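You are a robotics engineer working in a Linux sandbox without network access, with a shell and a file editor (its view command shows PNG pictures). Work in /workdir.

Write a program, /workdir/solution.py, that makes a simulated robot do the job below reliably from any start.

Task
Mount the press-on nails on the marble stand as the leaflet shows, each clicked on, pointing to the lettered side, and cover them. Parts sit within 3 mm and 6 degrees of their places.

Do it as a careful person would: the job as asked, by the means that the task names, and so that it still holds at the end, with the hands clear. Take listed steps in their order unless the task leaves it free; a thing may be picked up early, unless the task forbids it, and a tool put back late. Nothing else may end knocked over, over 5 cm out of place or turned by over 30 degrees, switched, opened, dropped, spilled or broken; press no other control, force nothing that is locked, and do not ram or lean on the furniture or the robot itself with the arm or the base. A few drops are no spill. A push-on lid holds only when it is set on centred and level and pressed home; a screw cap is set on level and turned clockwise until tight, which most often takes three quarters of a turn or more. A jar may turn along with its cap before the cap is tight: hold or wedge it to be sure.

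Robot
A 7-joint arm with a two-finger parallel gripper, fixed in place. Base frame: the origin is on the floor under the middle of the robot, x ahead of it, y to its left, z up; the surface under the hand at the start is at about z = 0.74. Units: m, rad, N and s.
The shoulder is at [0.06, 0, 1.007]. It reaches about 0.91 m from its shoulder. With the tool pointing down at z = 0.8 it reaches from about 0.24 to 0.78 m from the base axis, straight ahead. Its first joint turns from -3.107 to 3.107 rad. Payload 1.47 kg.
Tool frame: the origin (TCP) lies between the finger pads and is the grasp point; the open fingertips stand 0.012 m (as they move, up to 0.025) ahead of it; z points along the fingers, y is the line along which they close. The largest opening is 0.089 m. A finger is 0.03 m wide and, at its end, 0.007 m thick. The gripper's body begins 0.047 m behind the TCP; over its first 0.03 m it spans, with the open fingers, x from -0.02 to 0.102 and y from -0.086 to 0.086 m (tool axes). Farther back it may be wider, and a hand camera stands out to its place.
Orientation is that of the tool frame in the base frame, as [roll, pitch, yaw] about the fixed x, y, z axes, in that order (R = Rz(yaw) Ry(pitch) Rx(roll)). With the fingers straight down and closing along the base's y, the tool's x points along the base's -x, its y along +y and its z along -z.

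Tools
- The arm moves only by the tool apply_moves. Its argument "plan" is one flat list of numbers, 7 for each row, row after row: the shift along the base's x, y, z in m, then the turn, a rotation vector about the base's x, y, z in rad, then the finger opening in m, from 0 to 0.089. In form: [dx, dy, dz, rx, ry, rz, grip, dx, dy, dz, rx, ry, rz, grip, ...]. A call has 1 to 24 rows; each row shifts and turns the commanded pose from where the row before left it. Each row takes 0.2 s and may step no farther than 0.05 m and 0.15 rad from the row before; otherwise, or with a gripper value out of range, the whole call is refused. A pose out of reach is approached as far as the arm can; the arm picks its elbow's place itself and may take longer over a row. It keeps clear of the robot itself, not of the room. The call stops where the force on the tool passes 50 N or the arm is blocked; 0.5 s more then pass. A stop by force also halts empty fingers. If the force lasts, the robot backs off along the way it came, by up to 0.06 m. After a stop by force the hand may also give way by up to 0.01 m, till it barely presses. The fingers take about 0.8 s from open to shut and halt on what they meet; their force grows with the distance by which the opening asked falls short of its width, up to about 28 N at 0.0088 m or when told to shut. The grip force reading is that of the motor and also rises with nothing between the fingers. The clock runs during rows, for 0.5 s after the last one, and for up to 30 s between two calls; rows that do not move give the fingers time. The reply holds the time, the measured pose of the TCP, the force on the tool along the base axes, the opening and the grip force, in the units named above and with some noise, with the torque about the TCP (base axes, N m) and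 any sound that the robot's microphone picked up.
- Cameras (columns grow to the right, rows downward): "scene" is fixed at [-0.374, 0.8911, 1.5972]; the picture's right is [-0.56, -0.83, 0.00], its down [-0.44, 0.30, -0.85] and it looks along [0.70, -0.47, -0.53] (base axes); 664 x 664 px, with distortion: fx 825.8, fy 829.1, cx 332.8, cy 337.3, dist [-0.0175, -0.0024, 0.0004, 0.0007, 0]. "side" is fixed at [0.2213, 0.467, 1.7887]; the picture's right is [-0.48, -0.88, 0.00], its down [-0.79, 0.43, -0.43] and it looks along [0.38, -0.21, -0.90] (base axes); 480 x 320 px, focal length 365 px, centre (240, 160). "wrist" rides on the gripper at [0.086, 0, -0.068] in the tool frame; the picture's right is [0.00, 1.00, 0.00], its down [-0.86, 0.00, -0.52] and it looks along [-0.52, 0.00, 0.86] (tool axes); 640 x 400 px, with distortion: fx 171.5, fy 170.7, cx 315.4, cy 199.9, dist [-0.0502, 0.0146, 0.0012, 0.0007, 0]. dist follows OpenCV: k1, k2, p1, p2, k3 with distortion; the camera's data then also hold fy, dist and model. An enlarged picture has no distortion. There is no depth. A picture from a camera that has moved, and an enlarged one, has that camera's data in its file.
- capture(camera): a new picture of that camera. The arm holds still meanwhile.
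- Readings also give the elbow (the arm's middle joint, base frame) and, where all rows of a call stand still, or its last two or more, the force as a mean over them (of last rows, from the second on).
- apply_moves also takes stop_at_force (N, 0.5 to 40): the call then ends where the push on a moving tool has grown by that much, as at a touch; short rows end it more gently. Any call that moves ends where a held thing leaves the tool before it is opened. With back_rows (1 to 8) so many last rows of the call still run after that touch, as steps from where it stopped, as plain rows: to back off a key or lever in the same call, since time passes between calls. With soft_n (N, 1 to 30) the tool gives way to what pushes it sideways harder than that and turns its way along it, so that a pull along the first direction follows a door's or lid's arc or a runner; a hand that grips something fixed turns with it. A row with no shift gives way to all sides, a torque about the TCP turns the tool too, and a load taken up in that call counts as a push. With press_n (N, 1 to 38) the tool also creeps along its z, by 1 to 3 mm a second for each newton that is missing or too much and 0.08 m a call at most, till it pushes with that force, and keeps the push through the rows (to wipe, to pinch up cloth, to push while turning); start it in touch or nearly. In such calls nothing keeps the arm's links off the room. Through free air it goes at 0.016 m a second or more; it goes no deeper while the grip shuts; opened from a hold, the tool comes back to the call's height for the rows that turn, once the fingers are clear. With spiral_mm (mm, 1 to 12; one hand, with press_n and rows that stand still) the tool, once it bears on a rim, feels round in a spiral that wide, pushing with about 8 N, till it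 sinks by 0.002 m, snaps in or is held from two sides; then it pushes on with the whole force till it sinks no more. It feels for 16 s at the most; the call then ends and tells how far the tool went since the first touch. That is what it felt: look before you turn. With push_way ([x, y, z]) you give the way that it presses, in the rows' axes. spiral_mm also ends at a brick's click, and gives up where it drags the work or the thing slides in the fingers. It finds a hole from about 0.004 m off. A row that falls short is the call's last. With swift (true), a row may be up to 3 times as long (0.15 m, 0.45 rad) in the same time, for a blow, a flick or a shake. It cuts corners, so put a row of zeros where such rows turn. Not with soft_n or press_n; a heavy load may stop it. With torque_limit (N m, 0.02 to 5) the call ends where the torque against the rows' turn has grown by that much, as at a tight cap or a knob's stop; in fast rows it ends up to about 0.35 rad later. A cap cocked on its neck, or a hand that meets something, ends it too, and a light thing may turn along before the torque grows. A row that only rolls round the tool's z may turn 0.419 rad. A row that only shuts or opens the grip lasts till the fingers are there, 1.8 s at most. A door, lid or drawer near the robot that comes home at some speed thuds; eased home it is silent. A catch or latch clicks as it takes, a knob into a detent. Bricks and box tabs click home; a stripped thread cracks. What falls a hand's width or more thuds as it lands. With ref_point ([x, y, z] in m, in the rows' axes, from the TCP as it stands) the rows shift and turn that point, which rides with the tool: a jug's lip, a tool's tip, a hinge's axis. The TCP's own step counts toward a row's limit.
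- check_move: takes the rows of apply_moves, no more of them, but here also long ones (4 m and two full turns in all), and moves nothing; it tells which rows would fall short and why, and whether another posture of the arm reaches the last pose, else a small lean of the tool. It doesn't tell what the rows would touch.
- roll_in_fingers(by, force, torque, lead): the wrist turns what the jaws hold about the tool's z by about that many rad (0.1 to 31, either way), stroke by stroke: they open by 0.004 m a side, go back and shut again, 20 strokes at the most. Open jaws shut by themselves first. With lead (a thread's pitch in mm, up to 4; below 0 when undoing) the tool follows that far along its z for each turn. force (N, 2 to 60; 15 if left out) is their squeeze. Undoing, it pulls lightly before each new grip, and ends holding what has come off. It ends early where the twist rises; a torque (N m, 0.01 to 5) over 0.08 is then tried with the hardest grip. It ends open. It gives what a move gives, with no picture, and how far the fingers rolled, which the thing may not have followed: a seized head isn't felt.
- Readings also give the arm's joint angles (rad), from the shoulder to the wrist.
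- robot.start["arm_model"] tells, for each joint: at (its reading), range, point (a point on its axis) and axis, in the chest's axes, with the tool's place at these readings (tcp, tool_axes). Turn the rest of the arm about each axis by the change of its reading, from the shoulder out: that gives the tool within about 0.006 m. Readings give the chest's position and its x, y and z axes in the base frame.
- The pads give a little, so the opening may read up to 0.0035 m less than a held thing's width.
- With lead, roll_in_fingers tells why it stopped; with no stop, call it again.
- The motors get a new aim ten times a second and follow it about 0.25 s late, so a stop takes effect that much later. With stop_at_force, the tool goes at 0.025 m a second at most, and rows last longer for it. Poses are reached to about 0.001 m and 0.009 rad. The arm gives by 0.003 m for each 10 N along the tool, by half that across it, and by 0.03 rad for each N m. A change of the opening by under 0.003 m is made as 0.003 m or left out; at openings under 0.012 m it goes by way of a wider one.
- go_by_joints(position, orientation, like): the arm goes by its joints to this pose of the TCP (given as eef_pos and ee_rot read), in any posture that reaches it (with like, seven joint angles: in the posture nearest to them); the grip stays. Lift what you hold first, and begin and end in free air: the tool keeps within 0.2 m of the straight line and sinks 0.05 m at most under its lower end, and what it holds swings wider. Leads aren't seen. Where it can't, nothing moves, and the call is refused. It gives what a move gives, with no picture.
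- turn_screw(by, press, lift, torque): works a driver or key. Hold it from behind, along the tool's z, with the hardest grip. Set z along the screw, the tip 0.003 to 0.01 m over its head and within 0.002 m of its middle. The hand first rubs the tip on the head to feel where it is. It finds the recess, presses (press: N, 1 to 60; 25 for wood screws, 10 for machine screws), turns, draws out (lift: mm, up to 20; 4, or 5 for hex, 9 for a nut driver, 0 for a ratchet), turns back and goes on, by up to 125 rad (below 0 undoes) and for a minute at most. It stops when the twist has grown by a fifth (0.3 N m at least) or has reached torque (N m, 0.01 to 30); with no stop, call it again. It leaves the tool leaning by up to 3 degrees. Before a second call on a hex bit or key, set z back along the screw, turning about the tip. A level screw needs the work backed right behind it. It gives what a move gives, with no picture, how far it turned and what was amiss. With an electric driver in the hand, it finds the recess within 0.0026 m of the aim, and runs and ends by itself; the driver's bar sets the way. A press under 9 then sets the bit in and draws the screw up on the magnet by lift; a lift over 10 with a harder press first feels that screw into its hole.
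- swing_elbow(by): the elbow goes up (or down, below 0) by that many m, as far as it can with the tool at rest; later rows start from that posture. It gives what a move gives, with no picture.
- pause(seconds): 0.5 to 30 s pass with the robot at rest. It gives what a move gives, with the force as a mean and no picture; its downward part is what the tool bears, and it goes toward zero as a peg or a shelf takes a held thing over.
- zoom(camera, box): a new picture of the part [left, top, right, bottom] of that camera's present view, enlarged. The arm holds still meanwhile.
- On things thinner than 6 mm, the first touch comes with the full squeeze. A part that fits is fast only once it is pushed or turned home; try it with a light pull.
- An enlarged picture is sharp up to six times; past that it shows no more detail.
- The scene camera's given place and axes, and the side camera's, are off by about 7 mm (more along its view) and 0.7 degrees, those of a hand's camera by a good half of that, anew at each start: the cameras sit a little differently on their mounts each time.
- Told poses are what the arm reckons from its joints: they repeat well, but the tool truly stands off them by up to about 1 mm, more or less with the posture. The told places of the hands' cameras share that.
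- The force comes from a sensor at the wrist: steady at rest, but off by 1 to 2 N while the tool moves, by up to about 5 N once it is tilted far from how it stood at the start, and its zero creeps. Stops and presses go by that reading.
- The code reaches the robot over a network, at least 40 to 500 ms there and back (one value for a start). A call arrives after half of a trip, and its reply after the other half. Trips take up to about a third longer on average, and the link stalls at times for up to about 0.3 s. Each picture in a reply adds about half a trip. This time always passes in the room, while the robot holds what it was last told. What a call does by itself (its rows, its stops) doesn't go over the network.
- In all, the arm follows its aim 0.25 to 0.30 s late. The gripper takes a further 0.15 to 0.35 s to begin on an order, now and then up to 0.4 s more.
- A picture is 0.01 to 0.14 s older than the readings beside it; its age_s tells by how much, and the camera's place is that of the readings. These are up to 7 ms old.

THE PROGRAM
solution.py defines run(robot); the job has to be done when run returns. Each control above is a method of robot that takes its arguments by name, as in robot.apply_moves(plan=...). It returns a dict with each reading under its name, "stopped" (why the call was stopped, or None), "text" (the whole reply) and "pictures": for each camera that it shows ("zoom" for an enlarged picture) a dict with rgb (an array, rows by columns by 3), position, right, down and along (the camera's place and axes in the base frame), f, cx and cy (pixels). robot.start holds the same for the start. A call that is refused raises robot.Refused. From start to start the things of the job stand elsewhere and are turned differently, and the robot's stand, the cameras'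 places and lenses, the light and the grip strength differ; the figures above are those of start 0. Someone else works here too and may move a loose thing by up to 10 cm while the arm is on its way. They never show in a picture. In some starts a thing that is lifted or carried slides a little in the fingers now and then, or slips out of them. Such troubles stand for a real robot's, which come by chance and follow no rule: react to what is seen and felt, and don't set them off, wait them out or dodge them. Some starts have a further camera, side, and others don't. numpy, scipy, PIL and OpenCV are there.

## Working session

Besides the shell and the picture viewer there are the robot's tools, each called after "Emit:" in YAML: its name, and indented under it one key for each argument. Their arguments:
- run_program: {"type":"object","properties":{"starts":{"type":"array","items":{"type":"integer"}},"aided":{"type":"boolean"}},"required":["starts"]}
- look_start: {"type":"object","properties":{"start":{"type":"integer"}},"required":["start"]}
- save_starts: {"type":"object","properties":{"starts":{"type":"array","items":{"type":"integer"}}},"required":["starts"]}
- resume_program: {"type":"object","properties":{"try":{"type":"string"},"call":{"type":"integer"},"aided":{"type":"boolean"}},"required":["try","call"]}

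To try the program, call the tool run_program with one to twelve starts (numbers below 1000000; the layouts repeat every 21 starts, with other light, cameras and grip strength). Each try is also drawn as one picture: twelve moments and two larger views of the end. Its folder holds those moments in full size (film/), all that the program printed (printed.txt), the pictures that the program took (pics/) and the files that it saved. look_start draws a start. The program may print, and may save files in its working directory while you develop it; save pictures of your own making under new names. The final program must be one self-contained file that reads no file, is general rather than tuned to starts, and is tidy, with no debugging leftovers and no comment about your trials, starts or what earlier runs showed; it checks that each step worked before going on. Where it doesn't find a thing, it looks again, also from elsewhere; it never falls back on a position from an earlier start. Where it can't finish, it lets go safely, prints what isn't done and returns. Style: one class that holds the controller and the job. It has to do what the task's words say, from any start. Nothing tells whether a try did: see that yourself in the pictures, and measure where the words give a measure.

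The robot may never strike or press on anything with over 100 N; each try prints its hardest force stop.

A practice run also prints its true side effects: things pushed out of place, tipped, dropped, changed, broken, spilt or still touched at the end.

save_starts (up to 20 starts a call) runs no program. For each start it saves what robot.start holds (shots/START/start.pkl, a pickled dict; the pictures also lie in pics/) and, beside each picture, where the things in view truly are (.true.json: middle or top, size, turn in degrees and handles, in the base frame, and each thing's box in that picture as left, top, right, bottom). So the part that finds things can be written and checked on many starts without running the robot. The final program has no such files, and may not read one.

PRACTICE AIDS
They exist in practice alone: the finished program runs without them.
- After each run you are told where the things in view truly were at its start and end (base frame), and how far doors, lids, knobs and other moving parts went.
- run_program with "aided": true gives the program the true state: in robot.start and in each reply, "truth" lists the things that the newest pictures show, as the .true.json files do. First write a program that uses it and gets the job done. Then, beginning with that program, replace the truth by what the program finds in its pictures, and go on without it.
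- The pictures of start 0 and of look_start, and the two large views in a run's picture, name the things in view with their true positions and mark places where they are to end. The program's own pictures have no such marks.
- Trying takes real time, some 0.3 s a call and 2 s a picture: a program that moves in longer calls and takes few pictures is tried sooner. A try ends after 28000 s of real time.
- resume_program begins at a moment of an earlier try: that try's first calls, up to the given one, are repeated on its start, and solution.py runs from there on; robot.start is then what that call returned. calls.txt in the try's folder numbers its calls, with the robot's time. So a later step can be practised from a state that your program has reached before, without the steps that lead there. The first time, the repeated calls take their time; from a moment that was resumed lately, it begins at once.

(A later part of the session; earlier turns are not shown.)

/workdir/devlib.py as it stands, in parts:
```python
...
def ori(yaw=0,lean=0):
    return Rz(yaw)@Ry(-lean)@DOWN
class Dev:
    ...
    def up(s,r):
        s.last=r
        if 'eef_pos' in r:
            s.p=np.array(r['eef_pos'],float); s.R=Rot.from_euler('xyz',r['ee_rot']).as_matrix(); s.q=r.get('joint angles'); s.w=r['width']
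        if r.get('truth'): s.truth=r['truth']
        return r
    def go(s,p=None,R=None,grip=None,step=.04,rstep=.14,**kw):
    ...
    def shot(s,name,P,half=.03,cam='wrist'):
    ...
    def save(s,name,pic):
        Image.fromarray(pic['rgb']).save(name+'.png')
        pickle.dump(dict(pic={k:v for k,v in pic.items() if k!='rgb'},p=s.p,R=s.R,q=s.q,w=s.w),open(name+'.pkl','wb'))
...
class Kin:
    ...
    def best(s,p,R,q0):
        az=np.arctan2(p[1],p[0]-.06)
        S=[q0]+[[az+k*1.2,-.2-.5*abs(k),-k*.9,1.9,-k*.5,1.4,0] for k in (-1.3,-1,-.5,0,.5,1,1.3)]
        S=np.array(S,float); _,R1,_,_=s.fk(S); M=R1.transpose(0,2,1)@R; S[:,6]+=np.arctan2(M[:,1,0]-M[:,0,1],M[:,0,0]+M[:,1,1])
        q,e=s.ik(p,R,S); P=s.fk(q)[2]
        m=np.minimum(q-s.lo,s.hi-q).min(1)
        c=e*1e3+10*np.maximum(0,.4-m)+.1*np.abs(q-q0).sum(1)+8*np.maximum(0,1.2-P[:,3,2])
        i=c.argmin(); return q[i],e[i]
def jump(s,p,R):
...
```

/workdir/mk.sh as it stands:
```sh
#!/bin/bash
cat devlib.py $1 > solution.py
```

View /workdir/pics/a.png

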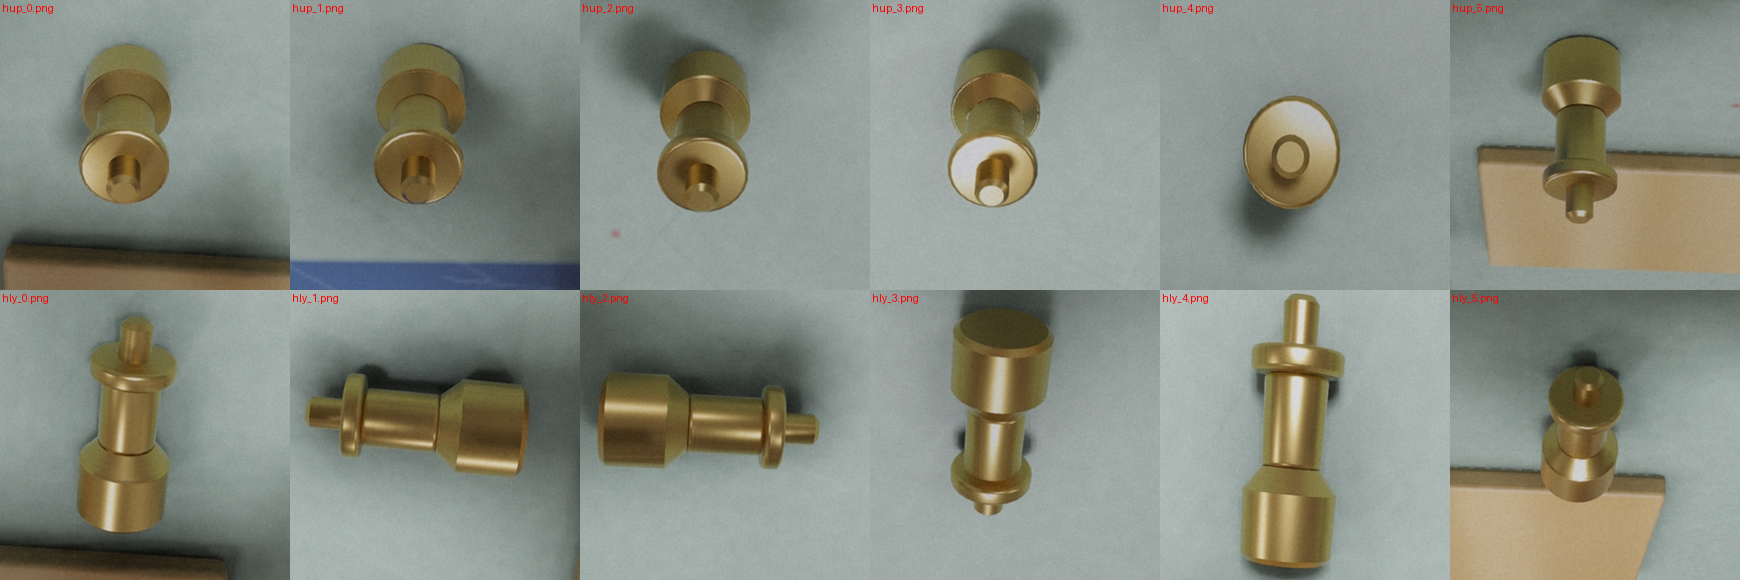

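View /workdir/pics/b.png

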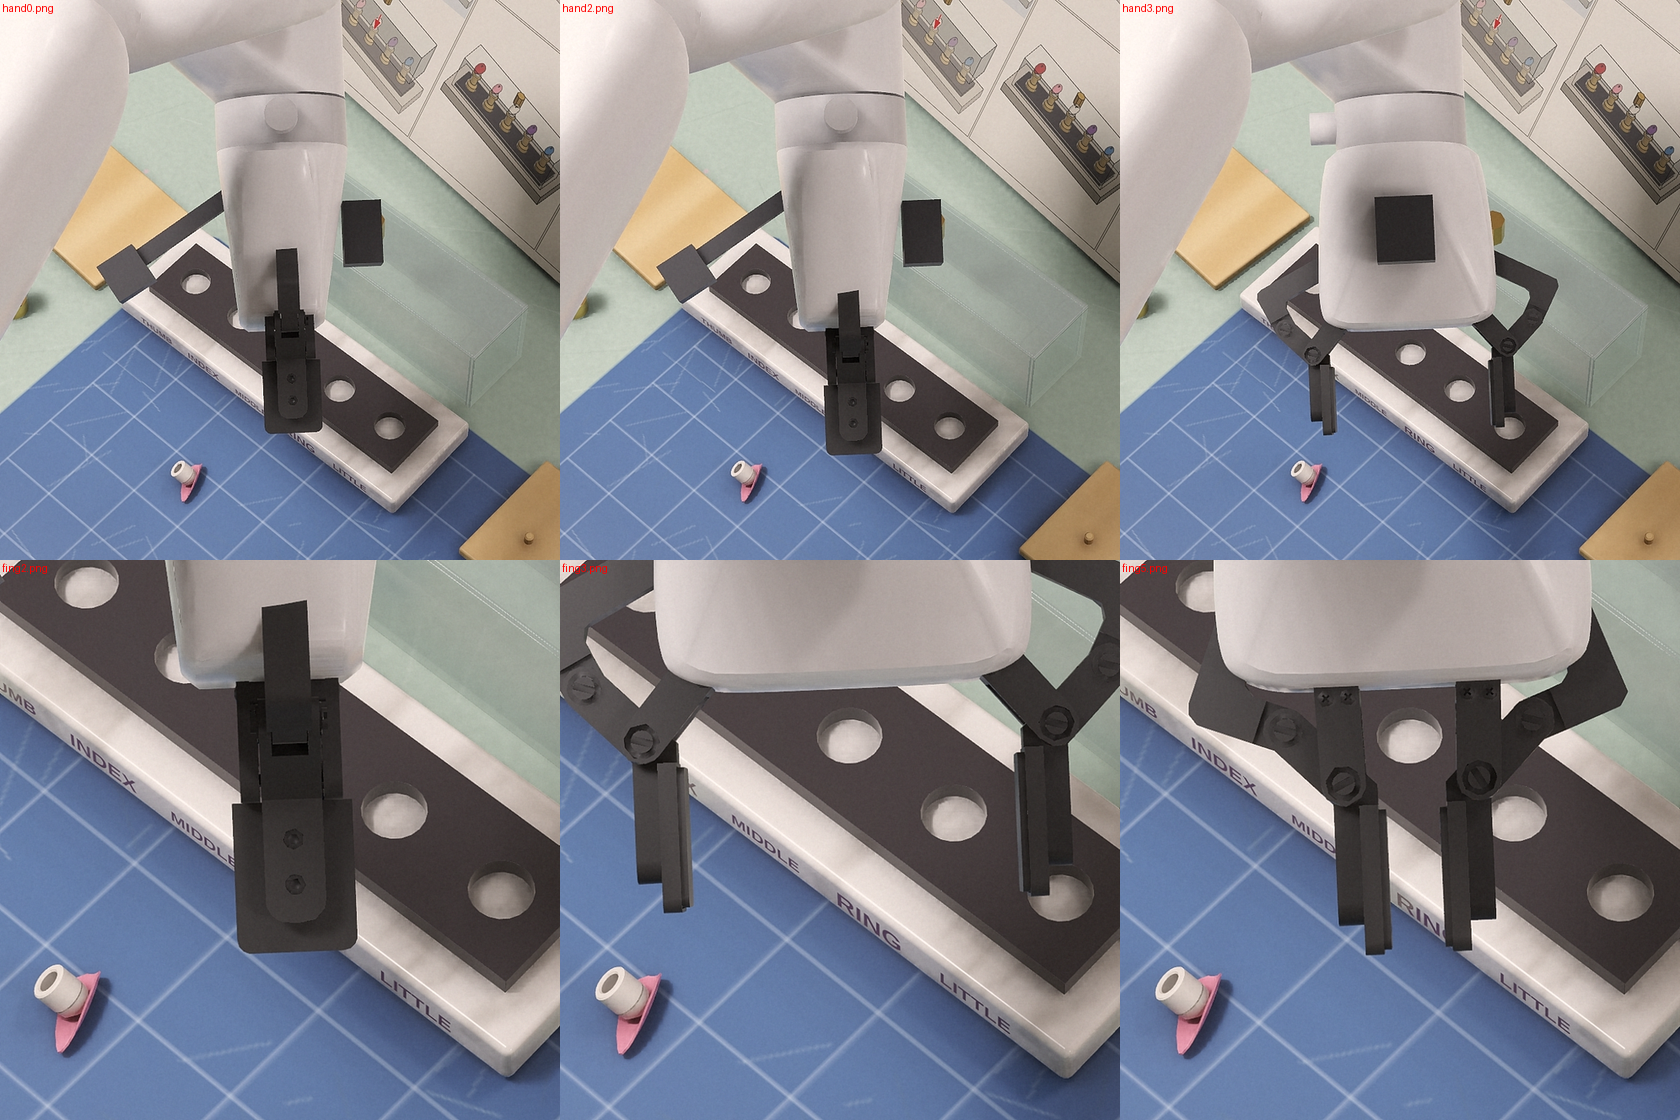

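View /workdir/pics/c.png

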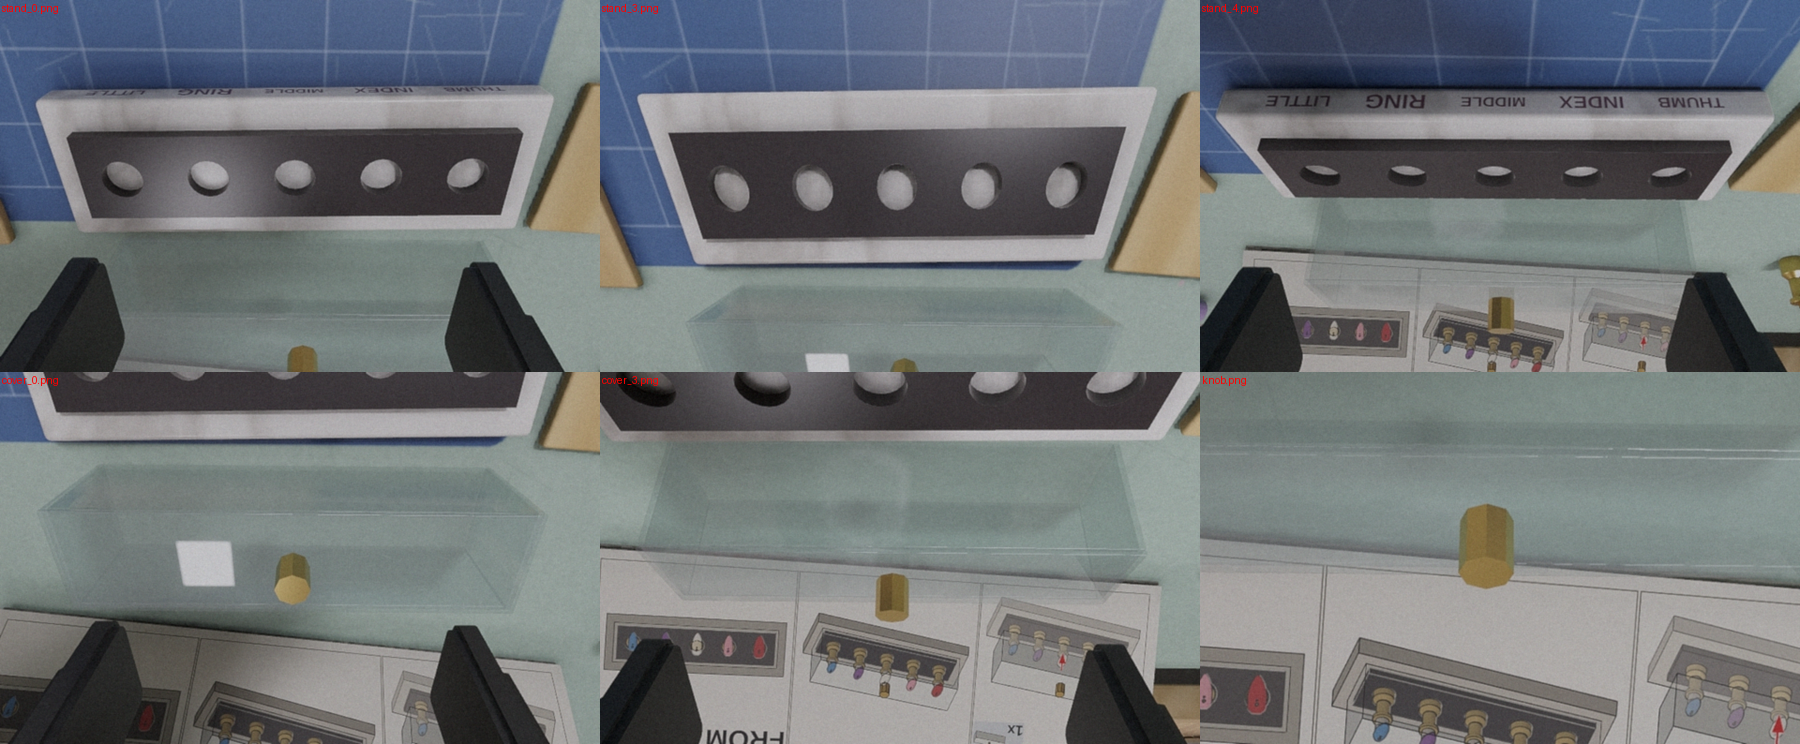

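```bash
cd /workdir; cat > off.py <<'E'
import numpy as np, cv2, pickle
from types import SimpleNamespace as NS
from scipy.spatial.transform import Rotation as Rot
from scipy.optimize import least_squares
np.set_printoptions(suppress=True,linewidth=170,precision=4)
def rv(v): return cv2.Rodrigues(np.array(v,float))[0]
def load(f):
    d=pickle.load(open(f+'.pkl','rb')); p=d['pic']
    rgb=cv2.imread(f+'.png')[...,::-1].copy()
    return NS(rgb=rgb,img=cv2.GaussianBlur(np.sqrt(rgb.astype(np.float32)),(0,0),1),o=np.array(p['position']),A=Rot.from_matrix(np.array([p['right'],p['down'],p['along']]).T).as_matrix(),f=p['f'],c=np.array([p['cx'],p['cy']]),d=d,name=f)
def cam(v,he): return v.o+v.A@he[:3], v.A@rv(he[3:])
def proj(v,he,P):
    o,A=cam(v,he); x=(P-o)@A; return x[...,:2]/x[...,2:]*v.f+v.c
def ring(r,z,n=40,x=0):
    a=np.arange(n)*2*np.pi/n; return np.c_[x+r*np.cos(a),r*np.sin(a),np.full(n,z)]
def box(a,b,z0,z1): return np.array([[x,y,z] for x in (-a/2,a/2) for y in (-b/2,b/2) for z in (z0,z1)])
def contour(v,he,parts,R,t,step=4):
    """returns (part,i0,i1,w), uv, n"""
    U=[proj(v,he,p@R.T+t) for p in parts]; H=[cv2.convexHull(u.astype(np.float32),returnPoints=False)[:,0] for u in U]
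    out=[]; base=0
    for k,(u,h) in enumerate(zip(U,H)):
        a,b=h,np.roll(h,-1); d=u[b]-u[a]; L=np.linalg.norm(d,axis=1); c=np.r_[0,np.cumsum(L)]
        s=np.arange(step/2,c[-1],step); j=np.searchsorted(c,s)-1; w=(s-c[j])/L[j]
        uv=u[a[j]]+d[j]*w[:,None]; n=np.c_[d[j,1],-d[j,0]]/L[j,None]
        o,A=cam(v,he); z=((parts[k]@R.T+t)-o)@A[:,2]; w=w*z[a[j]]/(w*z[a[j]]+(1-w)*z[b[j]])
        keep=np.ones(len(s),bool)
        for m,(u2,h2) in enumerate(zip(U,H)):
            if m!=k:
                poly=u2[h2].astype(np.float32); keep&=np.array([cv2.pointPolygonTest(poly,tuple(map(float,x)),False)<0 for x in uv+2*n])
        out.append(np.c_[a[j]+base,b[j]+base,w,uv,n][keep]); base+=len(u)
    return np.vstack(out)
def search(v,uv,n,L):
    s=np.arange(-L,L+1); m=(uv[:,None]+s[None,:,None]*n[:,None]).astype(np.float32)
    pr=cv2.remap(v.img,m[...,0],m[...,1],cv2.INTER_LINEAR,borderMode=cv2.BORDER_REPLICATE)
    g=np.gradient(pr,axis=1); gm=g.mean(2,keepdims=True); g=np.sqrt((gm**2).sum(2)+6*((g-gm)**2).sum(2))
    i=(g*np.exp(-.5*(s/(.8*L))**2))[:,1:-1].argmax(1)+1; r=np.arange(len(i))
    a,b,c=g[r,i-1],g[r,i],g[r,i+1]; o=np.clip(.5*(a-c)/np.minimum(a-2*b+c,-1e-6),-1,1)
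    H,W=v.img.shape[:2]; ok=(b>.08)&(uv[:,0]>L)&(uv[:,0]<W-L)&(uv[:,1]>L)&(uv[:,1]<H-L)
    return s[i]+o,ok
def fit(x0,obs,sched,prior=None,verbose=True):
    """obs(x)->list of (view,he,parts,R,t)"""
    x=np.array(x0,float)
    for L in sched:
        M=[]
        for v,he,parts,R,t in obs(x):
            c=contour(v,he,parts,R,t); s,ok=search(v,c[:,3:5],c[:,5:],L); c=c[ok]; c[:,3:5]+=s[ok,None]*c[:,5:]; M.append(c)
        def res(x,split=False):
            r=[]
            for (v,he,parts,R,t),c in zip(obs(x),M):
                V=np.vstack(parts); X=V[c[:,0].astype(int)]*(1-c[:,2:3])+V[c[:,1].astype(int)]*c[:,2:3]
                r.append(((proj(v,he,X@R.T+t)-c[:,3:5])*c[:,5:]).sum(1))
            if split: return r
            return np.concatenate(r+([prior(x)] if prior else []))
        for it in range(3):
            r=res(x); J=np.array([(res(x+1e-6*e)-r)/1e-6 for e in np.eye(len(x))]).T
            w=1/(1+(r/(L/4))**2)
            if prior: w[-len(prior(x)):]=1
            x=x-np.linalg.solve(J.T@(J*w[:,None])+1e2*np.eye(len(x)),J.T@(w*r))
    if verbose: print('med px',[round(float(np.median(np.abs(r))),2) for r in res(x,True)])
    return x
def draw(items,out,cols=4,size=400,half=None):
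    ims=[]
    for v,he,parts,R,t in items:
        c=contour(v,he,parts,R,t,3); im=v.rgb.copy(); m=c[:,3:5].mean(0); h=half or int(np.abs(c[:,3:5]-m).max()*1.15); k=size/(2*h)
        im=cv2.warpAffine(im,np.array([[k,0,size/2-k*m[0]],[0,k,size/2-k*m[1]]]),(size,size),flags=cv2.INTER_CUBIC)
        for u in (c[:,3:5]-m)*k+size/2: cv2.circle(im,(int(round(u[0])),int(round(u[1]))),1,(0,255,0),-1)
        ims.append(im)
    while len(ims)%cols: ims.append(ims[0]*0)
    cv2.imwrite(out,np.vstack([np.hstack(ims[i:i+cols]) for i in range(0,len(ims),cols)])[...,::-1])
E
cat > f1.py <<'E'
from off import *
import glob
X=[]
for f in sorted(glob.glob('runs/006_start1/[hsc][ulto][pyav]*_?.pkl')):
    v=load(f[:-4]); X.append(np.r_[v.d['R'].T@(v.o-v.d['p'])*1e3,np.degrees(Rot.from_matrix(v.d['R'].T@v.A).as_rotvec())])
print(np.mean(X,0),np.std(X,0))
D='runs/006_start1/'
S=[load(D+'stand_%d'%i) for i in range(6)]; HU=[load(D+'hup_%d'%i) for i in range(6)]; HL=[load(D+'hly_%d'%i) for i in range(6)]
def holder(p):
    rb,zb,rn,zn,zf0,rf,zf1,rp,zt=p
    return [np.vstack([ring(rb-.0008,0),ring(rb,.0008),ring(rb,zb),ring(rn,zn)]),np.vstack([ring(rn,zn),ring(rn,zf0)]),
      np.vstack([ring(rf-.0007,zf0),ring(rf,zf0+.0008),ring(rf,zf1-.0008),ring(rf-.0007,zf1)]),np.vstack([ring(rp,zf1),ring(rp,zt-.001),ring(rp-.0009,zt)])]
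def obs(x):
    he=x[:6]; o=[]
    o+=[(v,he,[box(x[10],x[11],-.007,0)],rv([0,0,x[9]]),x[6:9]) for v in S]
    o+=[(v,he,holder(x[12:21]),np.eye(3),x[21:24]) for v in HU]
    o+=[(v,he,holder(x[12:21]),rv([0,0,x[27]])@rv([0,x[28],0]),x[24:27]) for v in HL]
    return o
x=np.r_[np.zeros(6),.552,.1,.767,np.radians(-89),.22,.048,.01,.013,.006,.018,.035,.0085,.039,.003,.046,.46,.28,.74,.506,.502,.75,np.radians(179),np.radians(92)]
x0=x.copy()
x=fit(x,obs,[25,25,20,20,15,12],prior=lambda x:np.r_[(x-x0)[12:21]*1e5,x[3:6]*3e3])
x=fit(x,obs,[10,8,6,5,4,4,3,3])
print('he',x[:3]*1e3,np.degrees(x[3:6]));print('stand',x[6:12]);print('holder',x[12:21]*1e3);print(x[21:27],np.degrees(x[27:]))
np.save('x1.npy',x)
o=obs(x); draw([o[i] for i in (0,4,6,11,12,13,14,16)],'pics/a.png',4,400)
E
python3 f1.py
```

```text
[ 86.4091   0.1036 -66.9936 -24.4274 -24.3939  87.5626] [0.5692 0.4547 0.3173 0.075  0.0598 0.044 ]
med px [0.17, 0.19, 0.73, 0.71, 0.57, 1.04, 0.69, 0.78, 0.81, 0.78, 1.97, 0.81, 0.99, 0.86, 0.63, 0.96, 1.2, 2.15]
med px [0.1, 0.37, 0.22, 0.13, 0.23, 0.13, 0.48, 0.63, 0.39, 0.5, 1.05, 0.53, 0.31, 0.36, 0.38, 0.4, 0.25, 2.0]
he [ 3.4792  1.2344 -3.8538] [-0.6288  0.1922 -0.6206]
stand [ 0.552   0.1015  0.7656 -1.5487  0.22    0.0479]
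holder [ 9.8723 13.5153  6.0429 17.7937 33.9646  8.856  37.9553  3.1695 45.9493]
[0.4607 0.2809 0.7393 0.506  0.5012 0.749 ] [175.5255  91.8779]
```

View /workdir/pics/a.png

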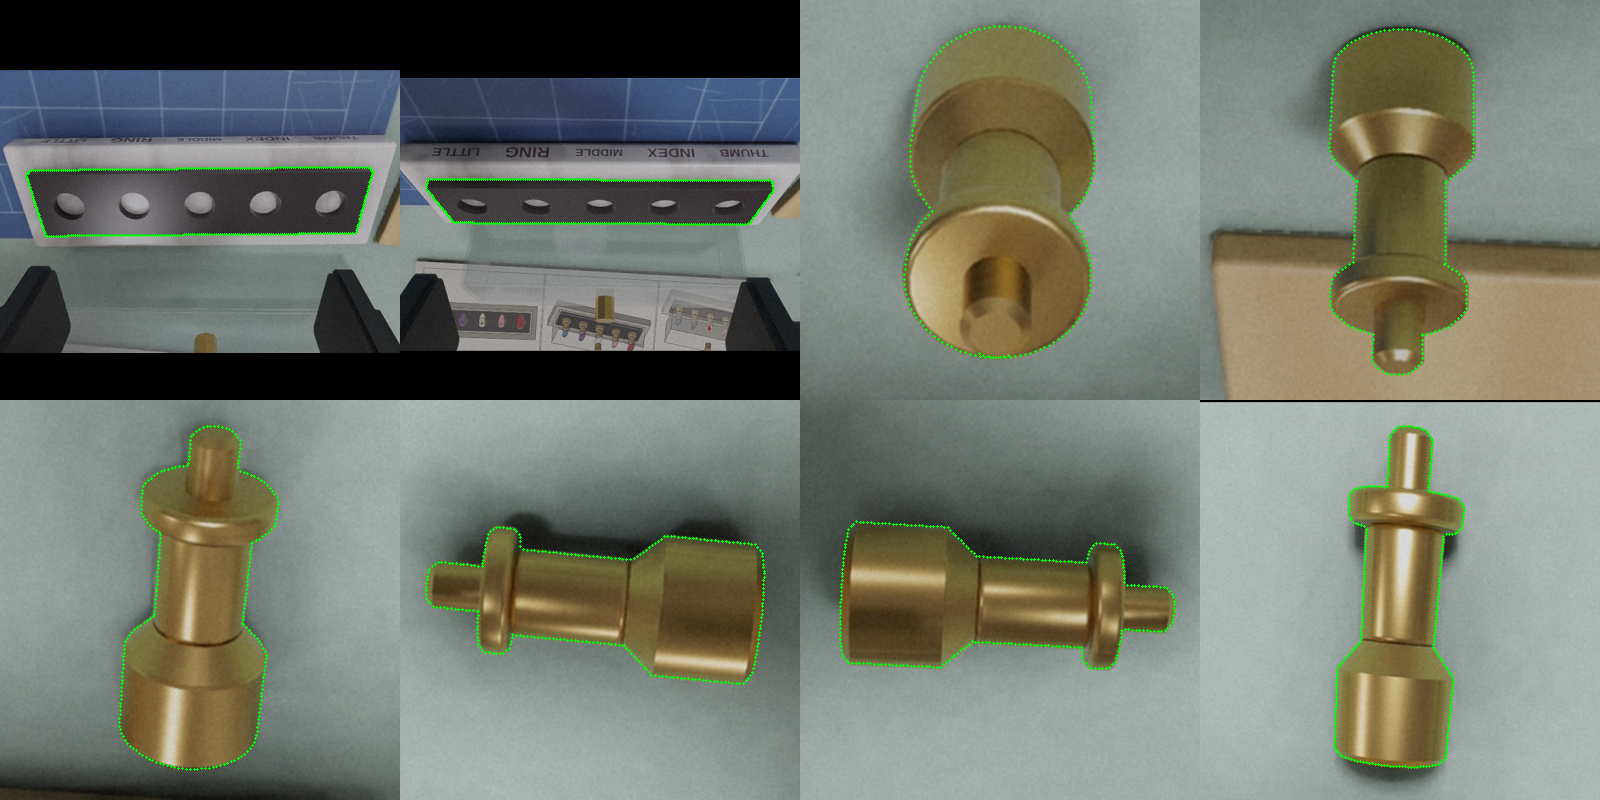

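```bash
cd /workdir; cat > f2.py <<'E'
from off import *
he=np.load('x1.npy')[:6]
D='runs/005_start1/'
names=['purple','blue','pink','white','red']
LW={'red':(.033,.016),'pink':(.030,.013),'white':(.032,.014),'purple':(.030,.013),'blue':(.026,.012)}
U=np.array([0,.04,.14,.3,.46,.64,.8,.92,1])
def nail(s,L,W,u0):
    hw,ze,zt=s[:9],s[9:18],s[18:27]; rs,zs=s[27:29]
    P=[]
    for i in range(9):
        for c in (-1,-.75,-.4,0,.4,.75,1):
            P.append([U[i]*L+u0,c*hw[i]*W/2,zt[i]-ze[i]*W*c*c])
        for c in (-1,1): P.append([U[i]*L+u0,c*hw[i]*W/2*.95,zt[i]-ze[i]*W-.0007])
    return [np.array(P),np.vstack([ring(rs-.0004,0),ring(rs,.0004),ring(rs,zs)])]
V={n:[load(D+'%s_%d'%(n,i)) for i in (range(7) if n=='red' else range(8))] for n in names}
s0=np.r_[.45,.75,.97,1,1,.9,.62,.33,.07, .06,.16,.25,.26,.26,.22,.11,.04,.003, .0158,.016,.0162,.0164,.0164,.016,.0155,.015,.0145,.0057,.0135]
def pose(yaw,roll,c,L):
    R=rv([0,0,np.radians(yaw)])@rv([np.radians(roll),0,0]); return np.r_[np.array(c)-R@[.002,0,.0085],Rot.from_matrix(R).as_rotvec()]
P={'purple':pose(179,0,[.5545,-.2145,.756],0),'blue':pose(118,-94,[.585,-.176,.754],0),'pink':pose(-153,136,[.441,.0945,.7475],0),'white':pose(86,0,[.6085,-.277,.756],0),'red':pose(-163,0,[.599,-.331,.756],0)}
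import sys
def obs1(n,p,s,l): return [(v,he,nail(s,*l),rv(p[3:]),p[:3]) for v in V[n]]
for n in names:
    l=(*LW[n],-.43*LW[n][0]); best=None
    cands=[P[n]]
    if n in('blue','pink'):
        c=[.585,-.176,.754] if n=='blue' else [.441,.0945,.7475]
        cands=[pose(y,r*(94 if n=='blue' else 136),c,0) for y in ((118,-62) if n=='blue' else (-153,27)) for r in (-1,1)]
    for p in cands:
        p=fit(p,lambda x:obs1(n,x,s0,l),[20,20,15,12,8],verbose=False)
        sc=np.mean([np.mean(np.abs(search(v,*(lambda c:(c[:,3:5],c[:,5:]))(contour(v,h,pa,R,t)),8)[0])<2) for v,h,pa,R,t in obs1(n,p,s0,l)])
        if best is None or sc>best[0]: best=(sc,p)
    P[n]=best[1]; print(n,best[0])
x=np.r_[s0,np.concatenate([np.r_[P[n],LW[n],-.43*LW[n][0]] for n in names])]; x0=x.copy()
def obs(x): return sum([obs1(n,x[29+9*k:35+9*k],x[:29],x[35+9*k:38+9*k]) for k,n in enumerate(names)],[])
x=fit(x,obs,[8,6,5,4,4],prior=lambda x:np.r_[(x-x0)[:18]*30,(x-x0)[18:29]*2e3,(x[3]-1)*1e3])
np.save('x2.npy',x)
print(x[:9],x[9:18],x[18:27]*1e3,x[27:29]*1e3,sep='\n')
for k,n in enumerate(names):
    p=x[29+9*k:38+9*k]; print(n,p[:3],Rot.from_rotvec(p[3:6]).as_euler('ZYX',degrees=True),p[6:]*1e3,p[8]/p[6])
o=obs(x); draw([o[i] for i in (2,5,6,8,12,15,14,16,20,23,26,30,28,34,38)],'pics/a.png',5,330)
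E
time python3 f2.py
```

```text
purple 0.7139981131146476
blue 0.6526344147867643
pink 0.6798332097788742
white 0.6781837808054706
red 0.7294536305427384
med px [0.34, 1.97, 1.07, 0.75, 1.15, 0.41, 0.58, 0.44, 0.51, 0.38, 0.76, 1.0, 0.5, 0.43, 0.77, 0.68, 1.01, 0.68, 0.41, 0.24, 0.28, 0.68, 0.79, 0.66, 0.39, 0.74, 1.53, 0.76, 0.43, 0.52, 1.63, 0.51, 0.66, 1.19, 0.79, 0.62, 0.43, 0.65, 1.28]
[0.4307 0.7176 0.9924 0.9999 1.0219 0.9021 0.6821 0.4061 0.1048]
[0.049  0.146  0.302  0.2996 0.3172 0.2527 0.1409 0.0509 0.011 ]
[15.7772 15.6353 16.2143 16.5934 16.5937 16.2972 15.6173 14.9182 14.556 ]
[ 6.2444 13.4108]
purple [ 0.557  -0.2132  0.7466] [179.4762  -0.1922  -0.1356] [ 30.0192  12.7945 -12.5704] -0.4187457039963206
blue [ 0.5799 -0.1805  0.7538] [117.9954  -1.7124  94.6366] [ 25.9434  12.3325 -10.8733] -0.41911542550136005
pink [0.4412 0.1013 0.7527] [-155.1524   -1.4078 -136.8312] [ 30.1579  13.0697 -12.6026] -0.4178850419500192
white [ 0.6088 -0.2774  0.7468] [86.5466  0.024  -0.0356] [ 32.1318  13.8915 -13.6953] -0.42622230371977754
red [ 0.6025 -0.3285  0.747 ] [-162.9141    0.5759   -0.6701] [ 32.9022  15.7579 -13.8184] -0.4199838309578496
real	0m10.269s
user	0m11.727s
sys	0m0.237s
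```

View /workdir/pics/a.png

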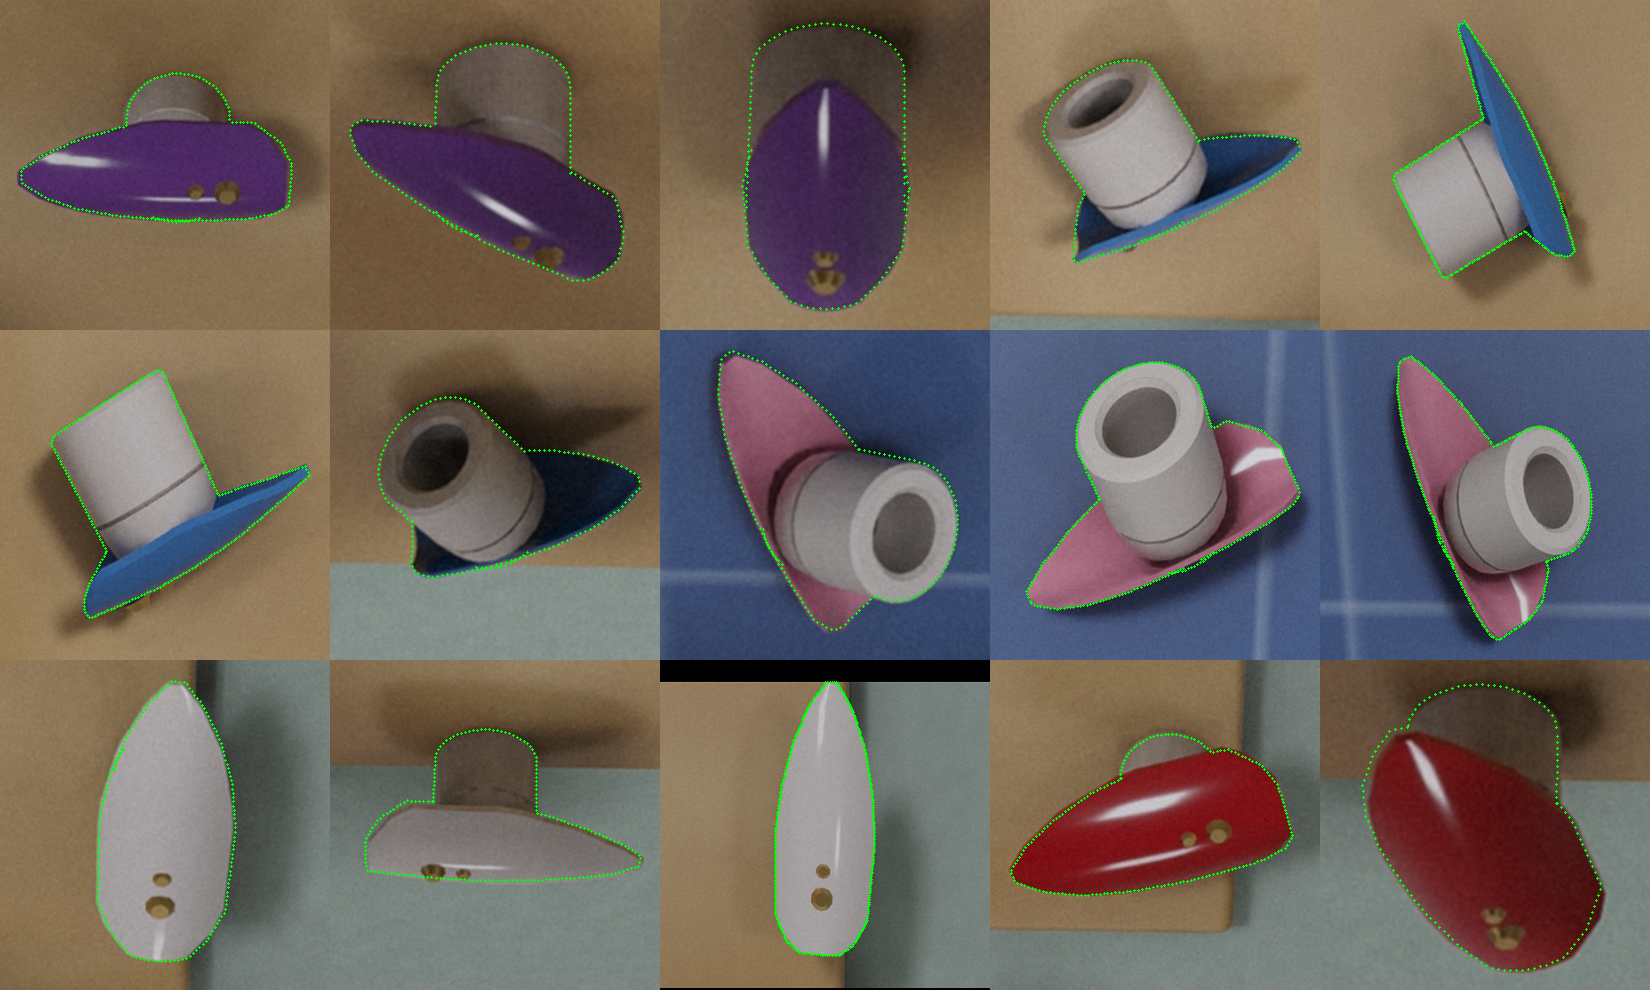

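```bash
cd /workdir; cat >> devlib.py <<'E'
def st(s,tag,r=None):
    r=r or s.last
    extra={k:v for k,v in r.items() if k not in ('stopped','text','time','eef_pos','ee_rot','ft_force','moment','width','grip_force','joint angles','elbow',"joints allow a turn about the tool's z of",'chest position','chest axes','pictures','truth')}
    print(tag,r['eef_pos'],'F',r['ft_force'],'M',r['moment'],'w',r['width'],r['grip_force'],r['stopped'],extra or '','t',r['time'])
Dev.st=st
def fine(s,p,R=None,n=2,**kw):
    R=s.R if R is None else R
    for i in range(n): s.go(p,R,**kw)
    s.up(s.r.pause(seconds=.5))
Dev.fine=fine
def mv(s,rows,**kw):
    return s.up(s.r.apply_moves(plan=[float(x) for r in rows for x in [*r,*[0]*(6-len(r)),s.grip]],**kw))
Dev.mv=mv
E
cat > e.py <<'E'
def run(robot):
    d=Dev(robot); d.verbose=False
    d.jump([.36,.0,.86],ori(D(-60)))
    d.st('jump')
    for i in range(2): d.up(robot.pause(seconds=.5)); d.st('pause')
    d.go([.36,0,.79]); d.st('go')
    for i in range(2): d.up(robot.pause(seconds=.5)); d.st('pause')
    for s in (.0002,.0002,.0002,-.0002,-.0002,-.0002,0,0):
        d.mv([[s,0,0]]); d.st('step %g'%s)
    for g,lean in ((.014,0),(.025,0),(.04,0),(.06,0),(.03,20),(.03,40),(.03,55),(.03,-20)):
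        d.go([.36,0,.79],ori(D(-60),D(lean)),grip=g); d.fine([.36,0,.773],ori(D(-60),D(lean)))
        d.mv([[0,0,-.001]]*20,stop_at_force=2); d.st('touch %g %g'%(g,lean)); d.up(robot.pause(seconds=.5)); d.st('   ')
        d.go([.36,0,.79])
    d.go([.36,0,.87])
    H=np.array([.4607,.2809,.7393]); S=np.array([.552,.1015,.7656]); sy=-1.5487; ax=np.array([np.cos(sy),np.sin(sy),0]); R=ori(sy+np.pi/2)
    d.jump(H+[0,0,.13],R); d.go(grip=.032); d.fine(H+[0,0,.034],R); d.st('at holder')
    d.go(grip=0); d.st('closed'); d.go(H+[0,0,.13]); d.up(robot.pause(seconds=.5)); d.st('lifted'); d.shot('h_in',d.p+[0,0,-.01],.03)
    T=S-ax*.084
    d.go(T+[0,0,.10],R); d.fine(T+[0,0,.039],R); d.st('over'); d.shot('h_over',T,.03); d.shot('h_overs',T,.04,'scene')
    d.mv([[0,0,-.001]]*18,stop_at_force=3); d.st('ins'); d.shot('h_ins',T,.03)
    d.mv([[0,0,-.0005]]*18,stop_at_force=15); d.st('ins2')
    d.go(grip=.03); d.st('open'); d.go(T+[0,0,.08]); d.shot('h_done',T+[0,0,.02],.03)
    N=np.array([.557,-.2132,.7468]); R2=ori(D(-.5))
    d.go(T+[0,0,.12]); d.jump(N+[0,0,.13],R2); d.go(grip=.024); d.fine(N+[0,0,.028],R2); d.st('at nail'); d.shot('n_at',N+[0,0,.01],.02)
    d.go(grip=0); d.st('closed'); d.mv([[0,0,.001]]*12); d.st('pull'); d.go(N+[0,0,.14]); d.up(robot.pause(seconds=.5)); d.st('lifted'); d.shot('n_in',d.p+[0,0,-.02],.02)
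    d.jump(T+[0,0,.13],R); P=T+[0,0,.039]
    d.fine(P+[0,0,.032],R); d.st('over'); d.shot('n_over',P,.025); d.shot('n_overs',P,.04,'scene')
    for i in range(4):
        d.mv([[0,0,-.0007]]*20,stop_at_force=(3,6,8,8)[i]); d.st('ins'); d.shot('n_ins%d'%i,P,.025)
    d.go(grip=.024); d.st('open'); d.go(T+[0,0,.11]); d.shot('n_done',P,.03);d.shot('n_dones',P,.04,'scene')
E
./mk.sh e.py
```

```text
(no output)
```

Emit:
run_program:
  starts: [1]
  aided: true

```text
start 1: the program ran to its end; ended at 163 s after 122 calls; force stops 1, the hardest at 50 N; side effects: none; picture: runs/007_start1/film.png
truly, at the start (base frame, m): marble nail stand middle [0.552, 0.1, 0.753], turned -89.0 degrees; nail tip holder middle [0.46, 0.28, 0.763], turned 23.0 degrees; nail tip holder middle [0.483, 0.502, 0.749], turned -91.0 degrees; nail tip holder middle [0.553, 0.385, 0.771], turned -94.0 degrees; nail tip holder middle [0.732, 0.351, 0.763], turned -154.0 degrees; nail tip holder middle [0.477, 0.375, 0.749], turned -83.0 degrees; clear dust cover middle [0.64, 0.105, 0.782], turned -90.0 degrees; red press-on nail middle [0.599, -0.331, 0.756], turned -73.0 degrees; pink press-on nail middle [0.441, 0.094, 0.748], turned 116.0 degrees; white press-on nail middle [0.608, -0.277, 0.756], turned 176.0 degrees; purple press-on nail middle [0.554, -0.215, 0.756], turned -91.0 degrees; blue press-on nail middle [0.585, -0.176, 0.754], turned 13.0 degrees; tip holder board middle [0.563, 0.384, 0.744], turned -94.0 degrees
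truly, at the end (base frame, m): marble nail stand middle [0.552, 0.1, 0.753], turned -89.0 degrees; nail tip holder middle [0.55, 0.201, 0.774], turned 9.0 degrees; nail tip holder middle [0.483, 0.502, 0.749], turned -91.0 degrees; nail tip holder middle [0.553, 0.385, 0.771], turned -94.0 degrees; nail tip holder middle [0.732, 0.351, 0.763], turned -154.0 degrees; nail tip holder middle [0.477, 0.375, 0.749], turned -83.0 degrees; clear dust cover middle [0.64, 0.105, 0.782], turned -90.0 degrees; red press-on nail middle [0.599, -0.33, 0.756], turned -73.0 degrees; pink press-on nail middle [0.441, 0.094, 0.748], turned 116.0 degrees; white press-on nail middle [0.608, -0.276, 0.756], turned 176.0 degrees; purple press-on nail middle [0.551, -0.243, 0.754], turned -112.0 degrees; blue press-on nail middle [0.586, -0.175, 0.754], turned 13.0 degrees; tip holder board middle [0.563, 0.384, 0.744], turned -94.0 degrees; nail display leaflet middle [0.838, 0.092, 0.873], turned -97.0 degrees; nail tip board middle [0.566, -0.213, 0.747], turned -91.0 degrees
rdest at 50 N', 'stopped in row 18': "the force on the tool changed by as much as was asked; the commanded pose now lies on the row's line, as far along as the tool got"} t 110.4
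open [0.55, 0.1855, 0.8] F [0.0, -0.1, -0.1] M [0.0, 0.0, -0.01] w 0.0295 0.1 None {'mean force': [0.17, -0.19, 0.02], 'stops so far': '1, the hardest at 50 N'} t 111.9
at nail [0.5563, -0.2126, 0.7745] F [0.4, -0.3, 0.0] M [0.02, 0.06, -0.01] w 0.0236 0.0 None {'mean force': [0.4, -0.15, 0.02], 'stops so far': '1, the hardest at 50 N'} t 124.9
closed [0.5563, -0.2126, 0.7744] F [0.3, -0.1, 0.0] M [0.01, 0.03, -0.01] w 0.0127 28.1 None {'mean force': [0.45, -0.18, -0.04], 'stops so far': '1, the hardest at 50 N'} t 126.7
pull [0.5566, -0.2131, 0.7871] F [0.3, -0.2, -0.6] M [0.02, 0.04, 0.01] w 0.0127 28.1 None {'stops so far': '1, the hardest at 50 N'} t 129.8
lifted [0.557, -0.213, 0.8866] F [0.4, 0.0, -0.2] M [-0.02, 0.05, 0.0] w 0.0 22.5 None {'mean force': [0.31, 0.13, -0.15], 'stops so far': '1, the hardest at 50 N'} t 132.2
over [0.5491, 0.1848, 0.836] F [0.5, 0.1, -0.1] M [-0.04, 0.07, 0.0] w 0.0 22.6 None {'mean force': [0.5, 0.04, -0.06], 'stops so far': '1, the hardest at 50 N'} t 142.3
ins [0.5493, 0.1851, 0.8222] F [0.3, -0.2, 0.0] M [0.01, 0.04, 0.0] w 0.0 22.4 None {'stops so far': '1, the hardest at 50 N'} t 147.8
ins [0.5493, 0.1852, 0.8077] F [0.5, -0.2, 0.4] M [0.0, 0.07, 0.0] w 0.0 22.2 None {'stops so far': '1, the hardest at 50 N'} t 152.8
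ins [0.5499, 0.1853, 0.8056] F [0.6, -0.3, 0.4] M [0.04, 0.07, 0.0] w 0.0 22.7 stopped in row 13: the force on the tool changed by as much as was asked; the commanded pose now lies on the row's line, as far along as the tool got {'stops so far': '1, the hardest at 50 N', 'stopped in row 13': "the force on the tool changed by as much as was asked; the commanded pose now lies on the row's line, as far along as the tool got"} t 156.3
ins [0.55, 0.1853, 0.8055] F [0.5, -0.6, 0.5] M [0.03, 0.06, 0.0] w 0.0 22.5 stopped in row 8: the force on the tool changed by as much as was asked; the commanded pose now lies on the row's line, as far along as the tool got {'stops so far': '1, the hardest at 50 N', 'stopped in row 8': "the force on the tool changed by as much as was asked; the commanded pose now lies on the row's line, as far along as the tool got"} t 159.0
open [0.5494, 0.1855, 0.8052] F [0.8, -0.3, -0.3] M [0.01, 0.11, -0.01] w 0.024 0.1 None {'mean force': [0.68, -0.23, 0.0], 'stops so far': '1, the hardest at 50 N'} t 160.8
```

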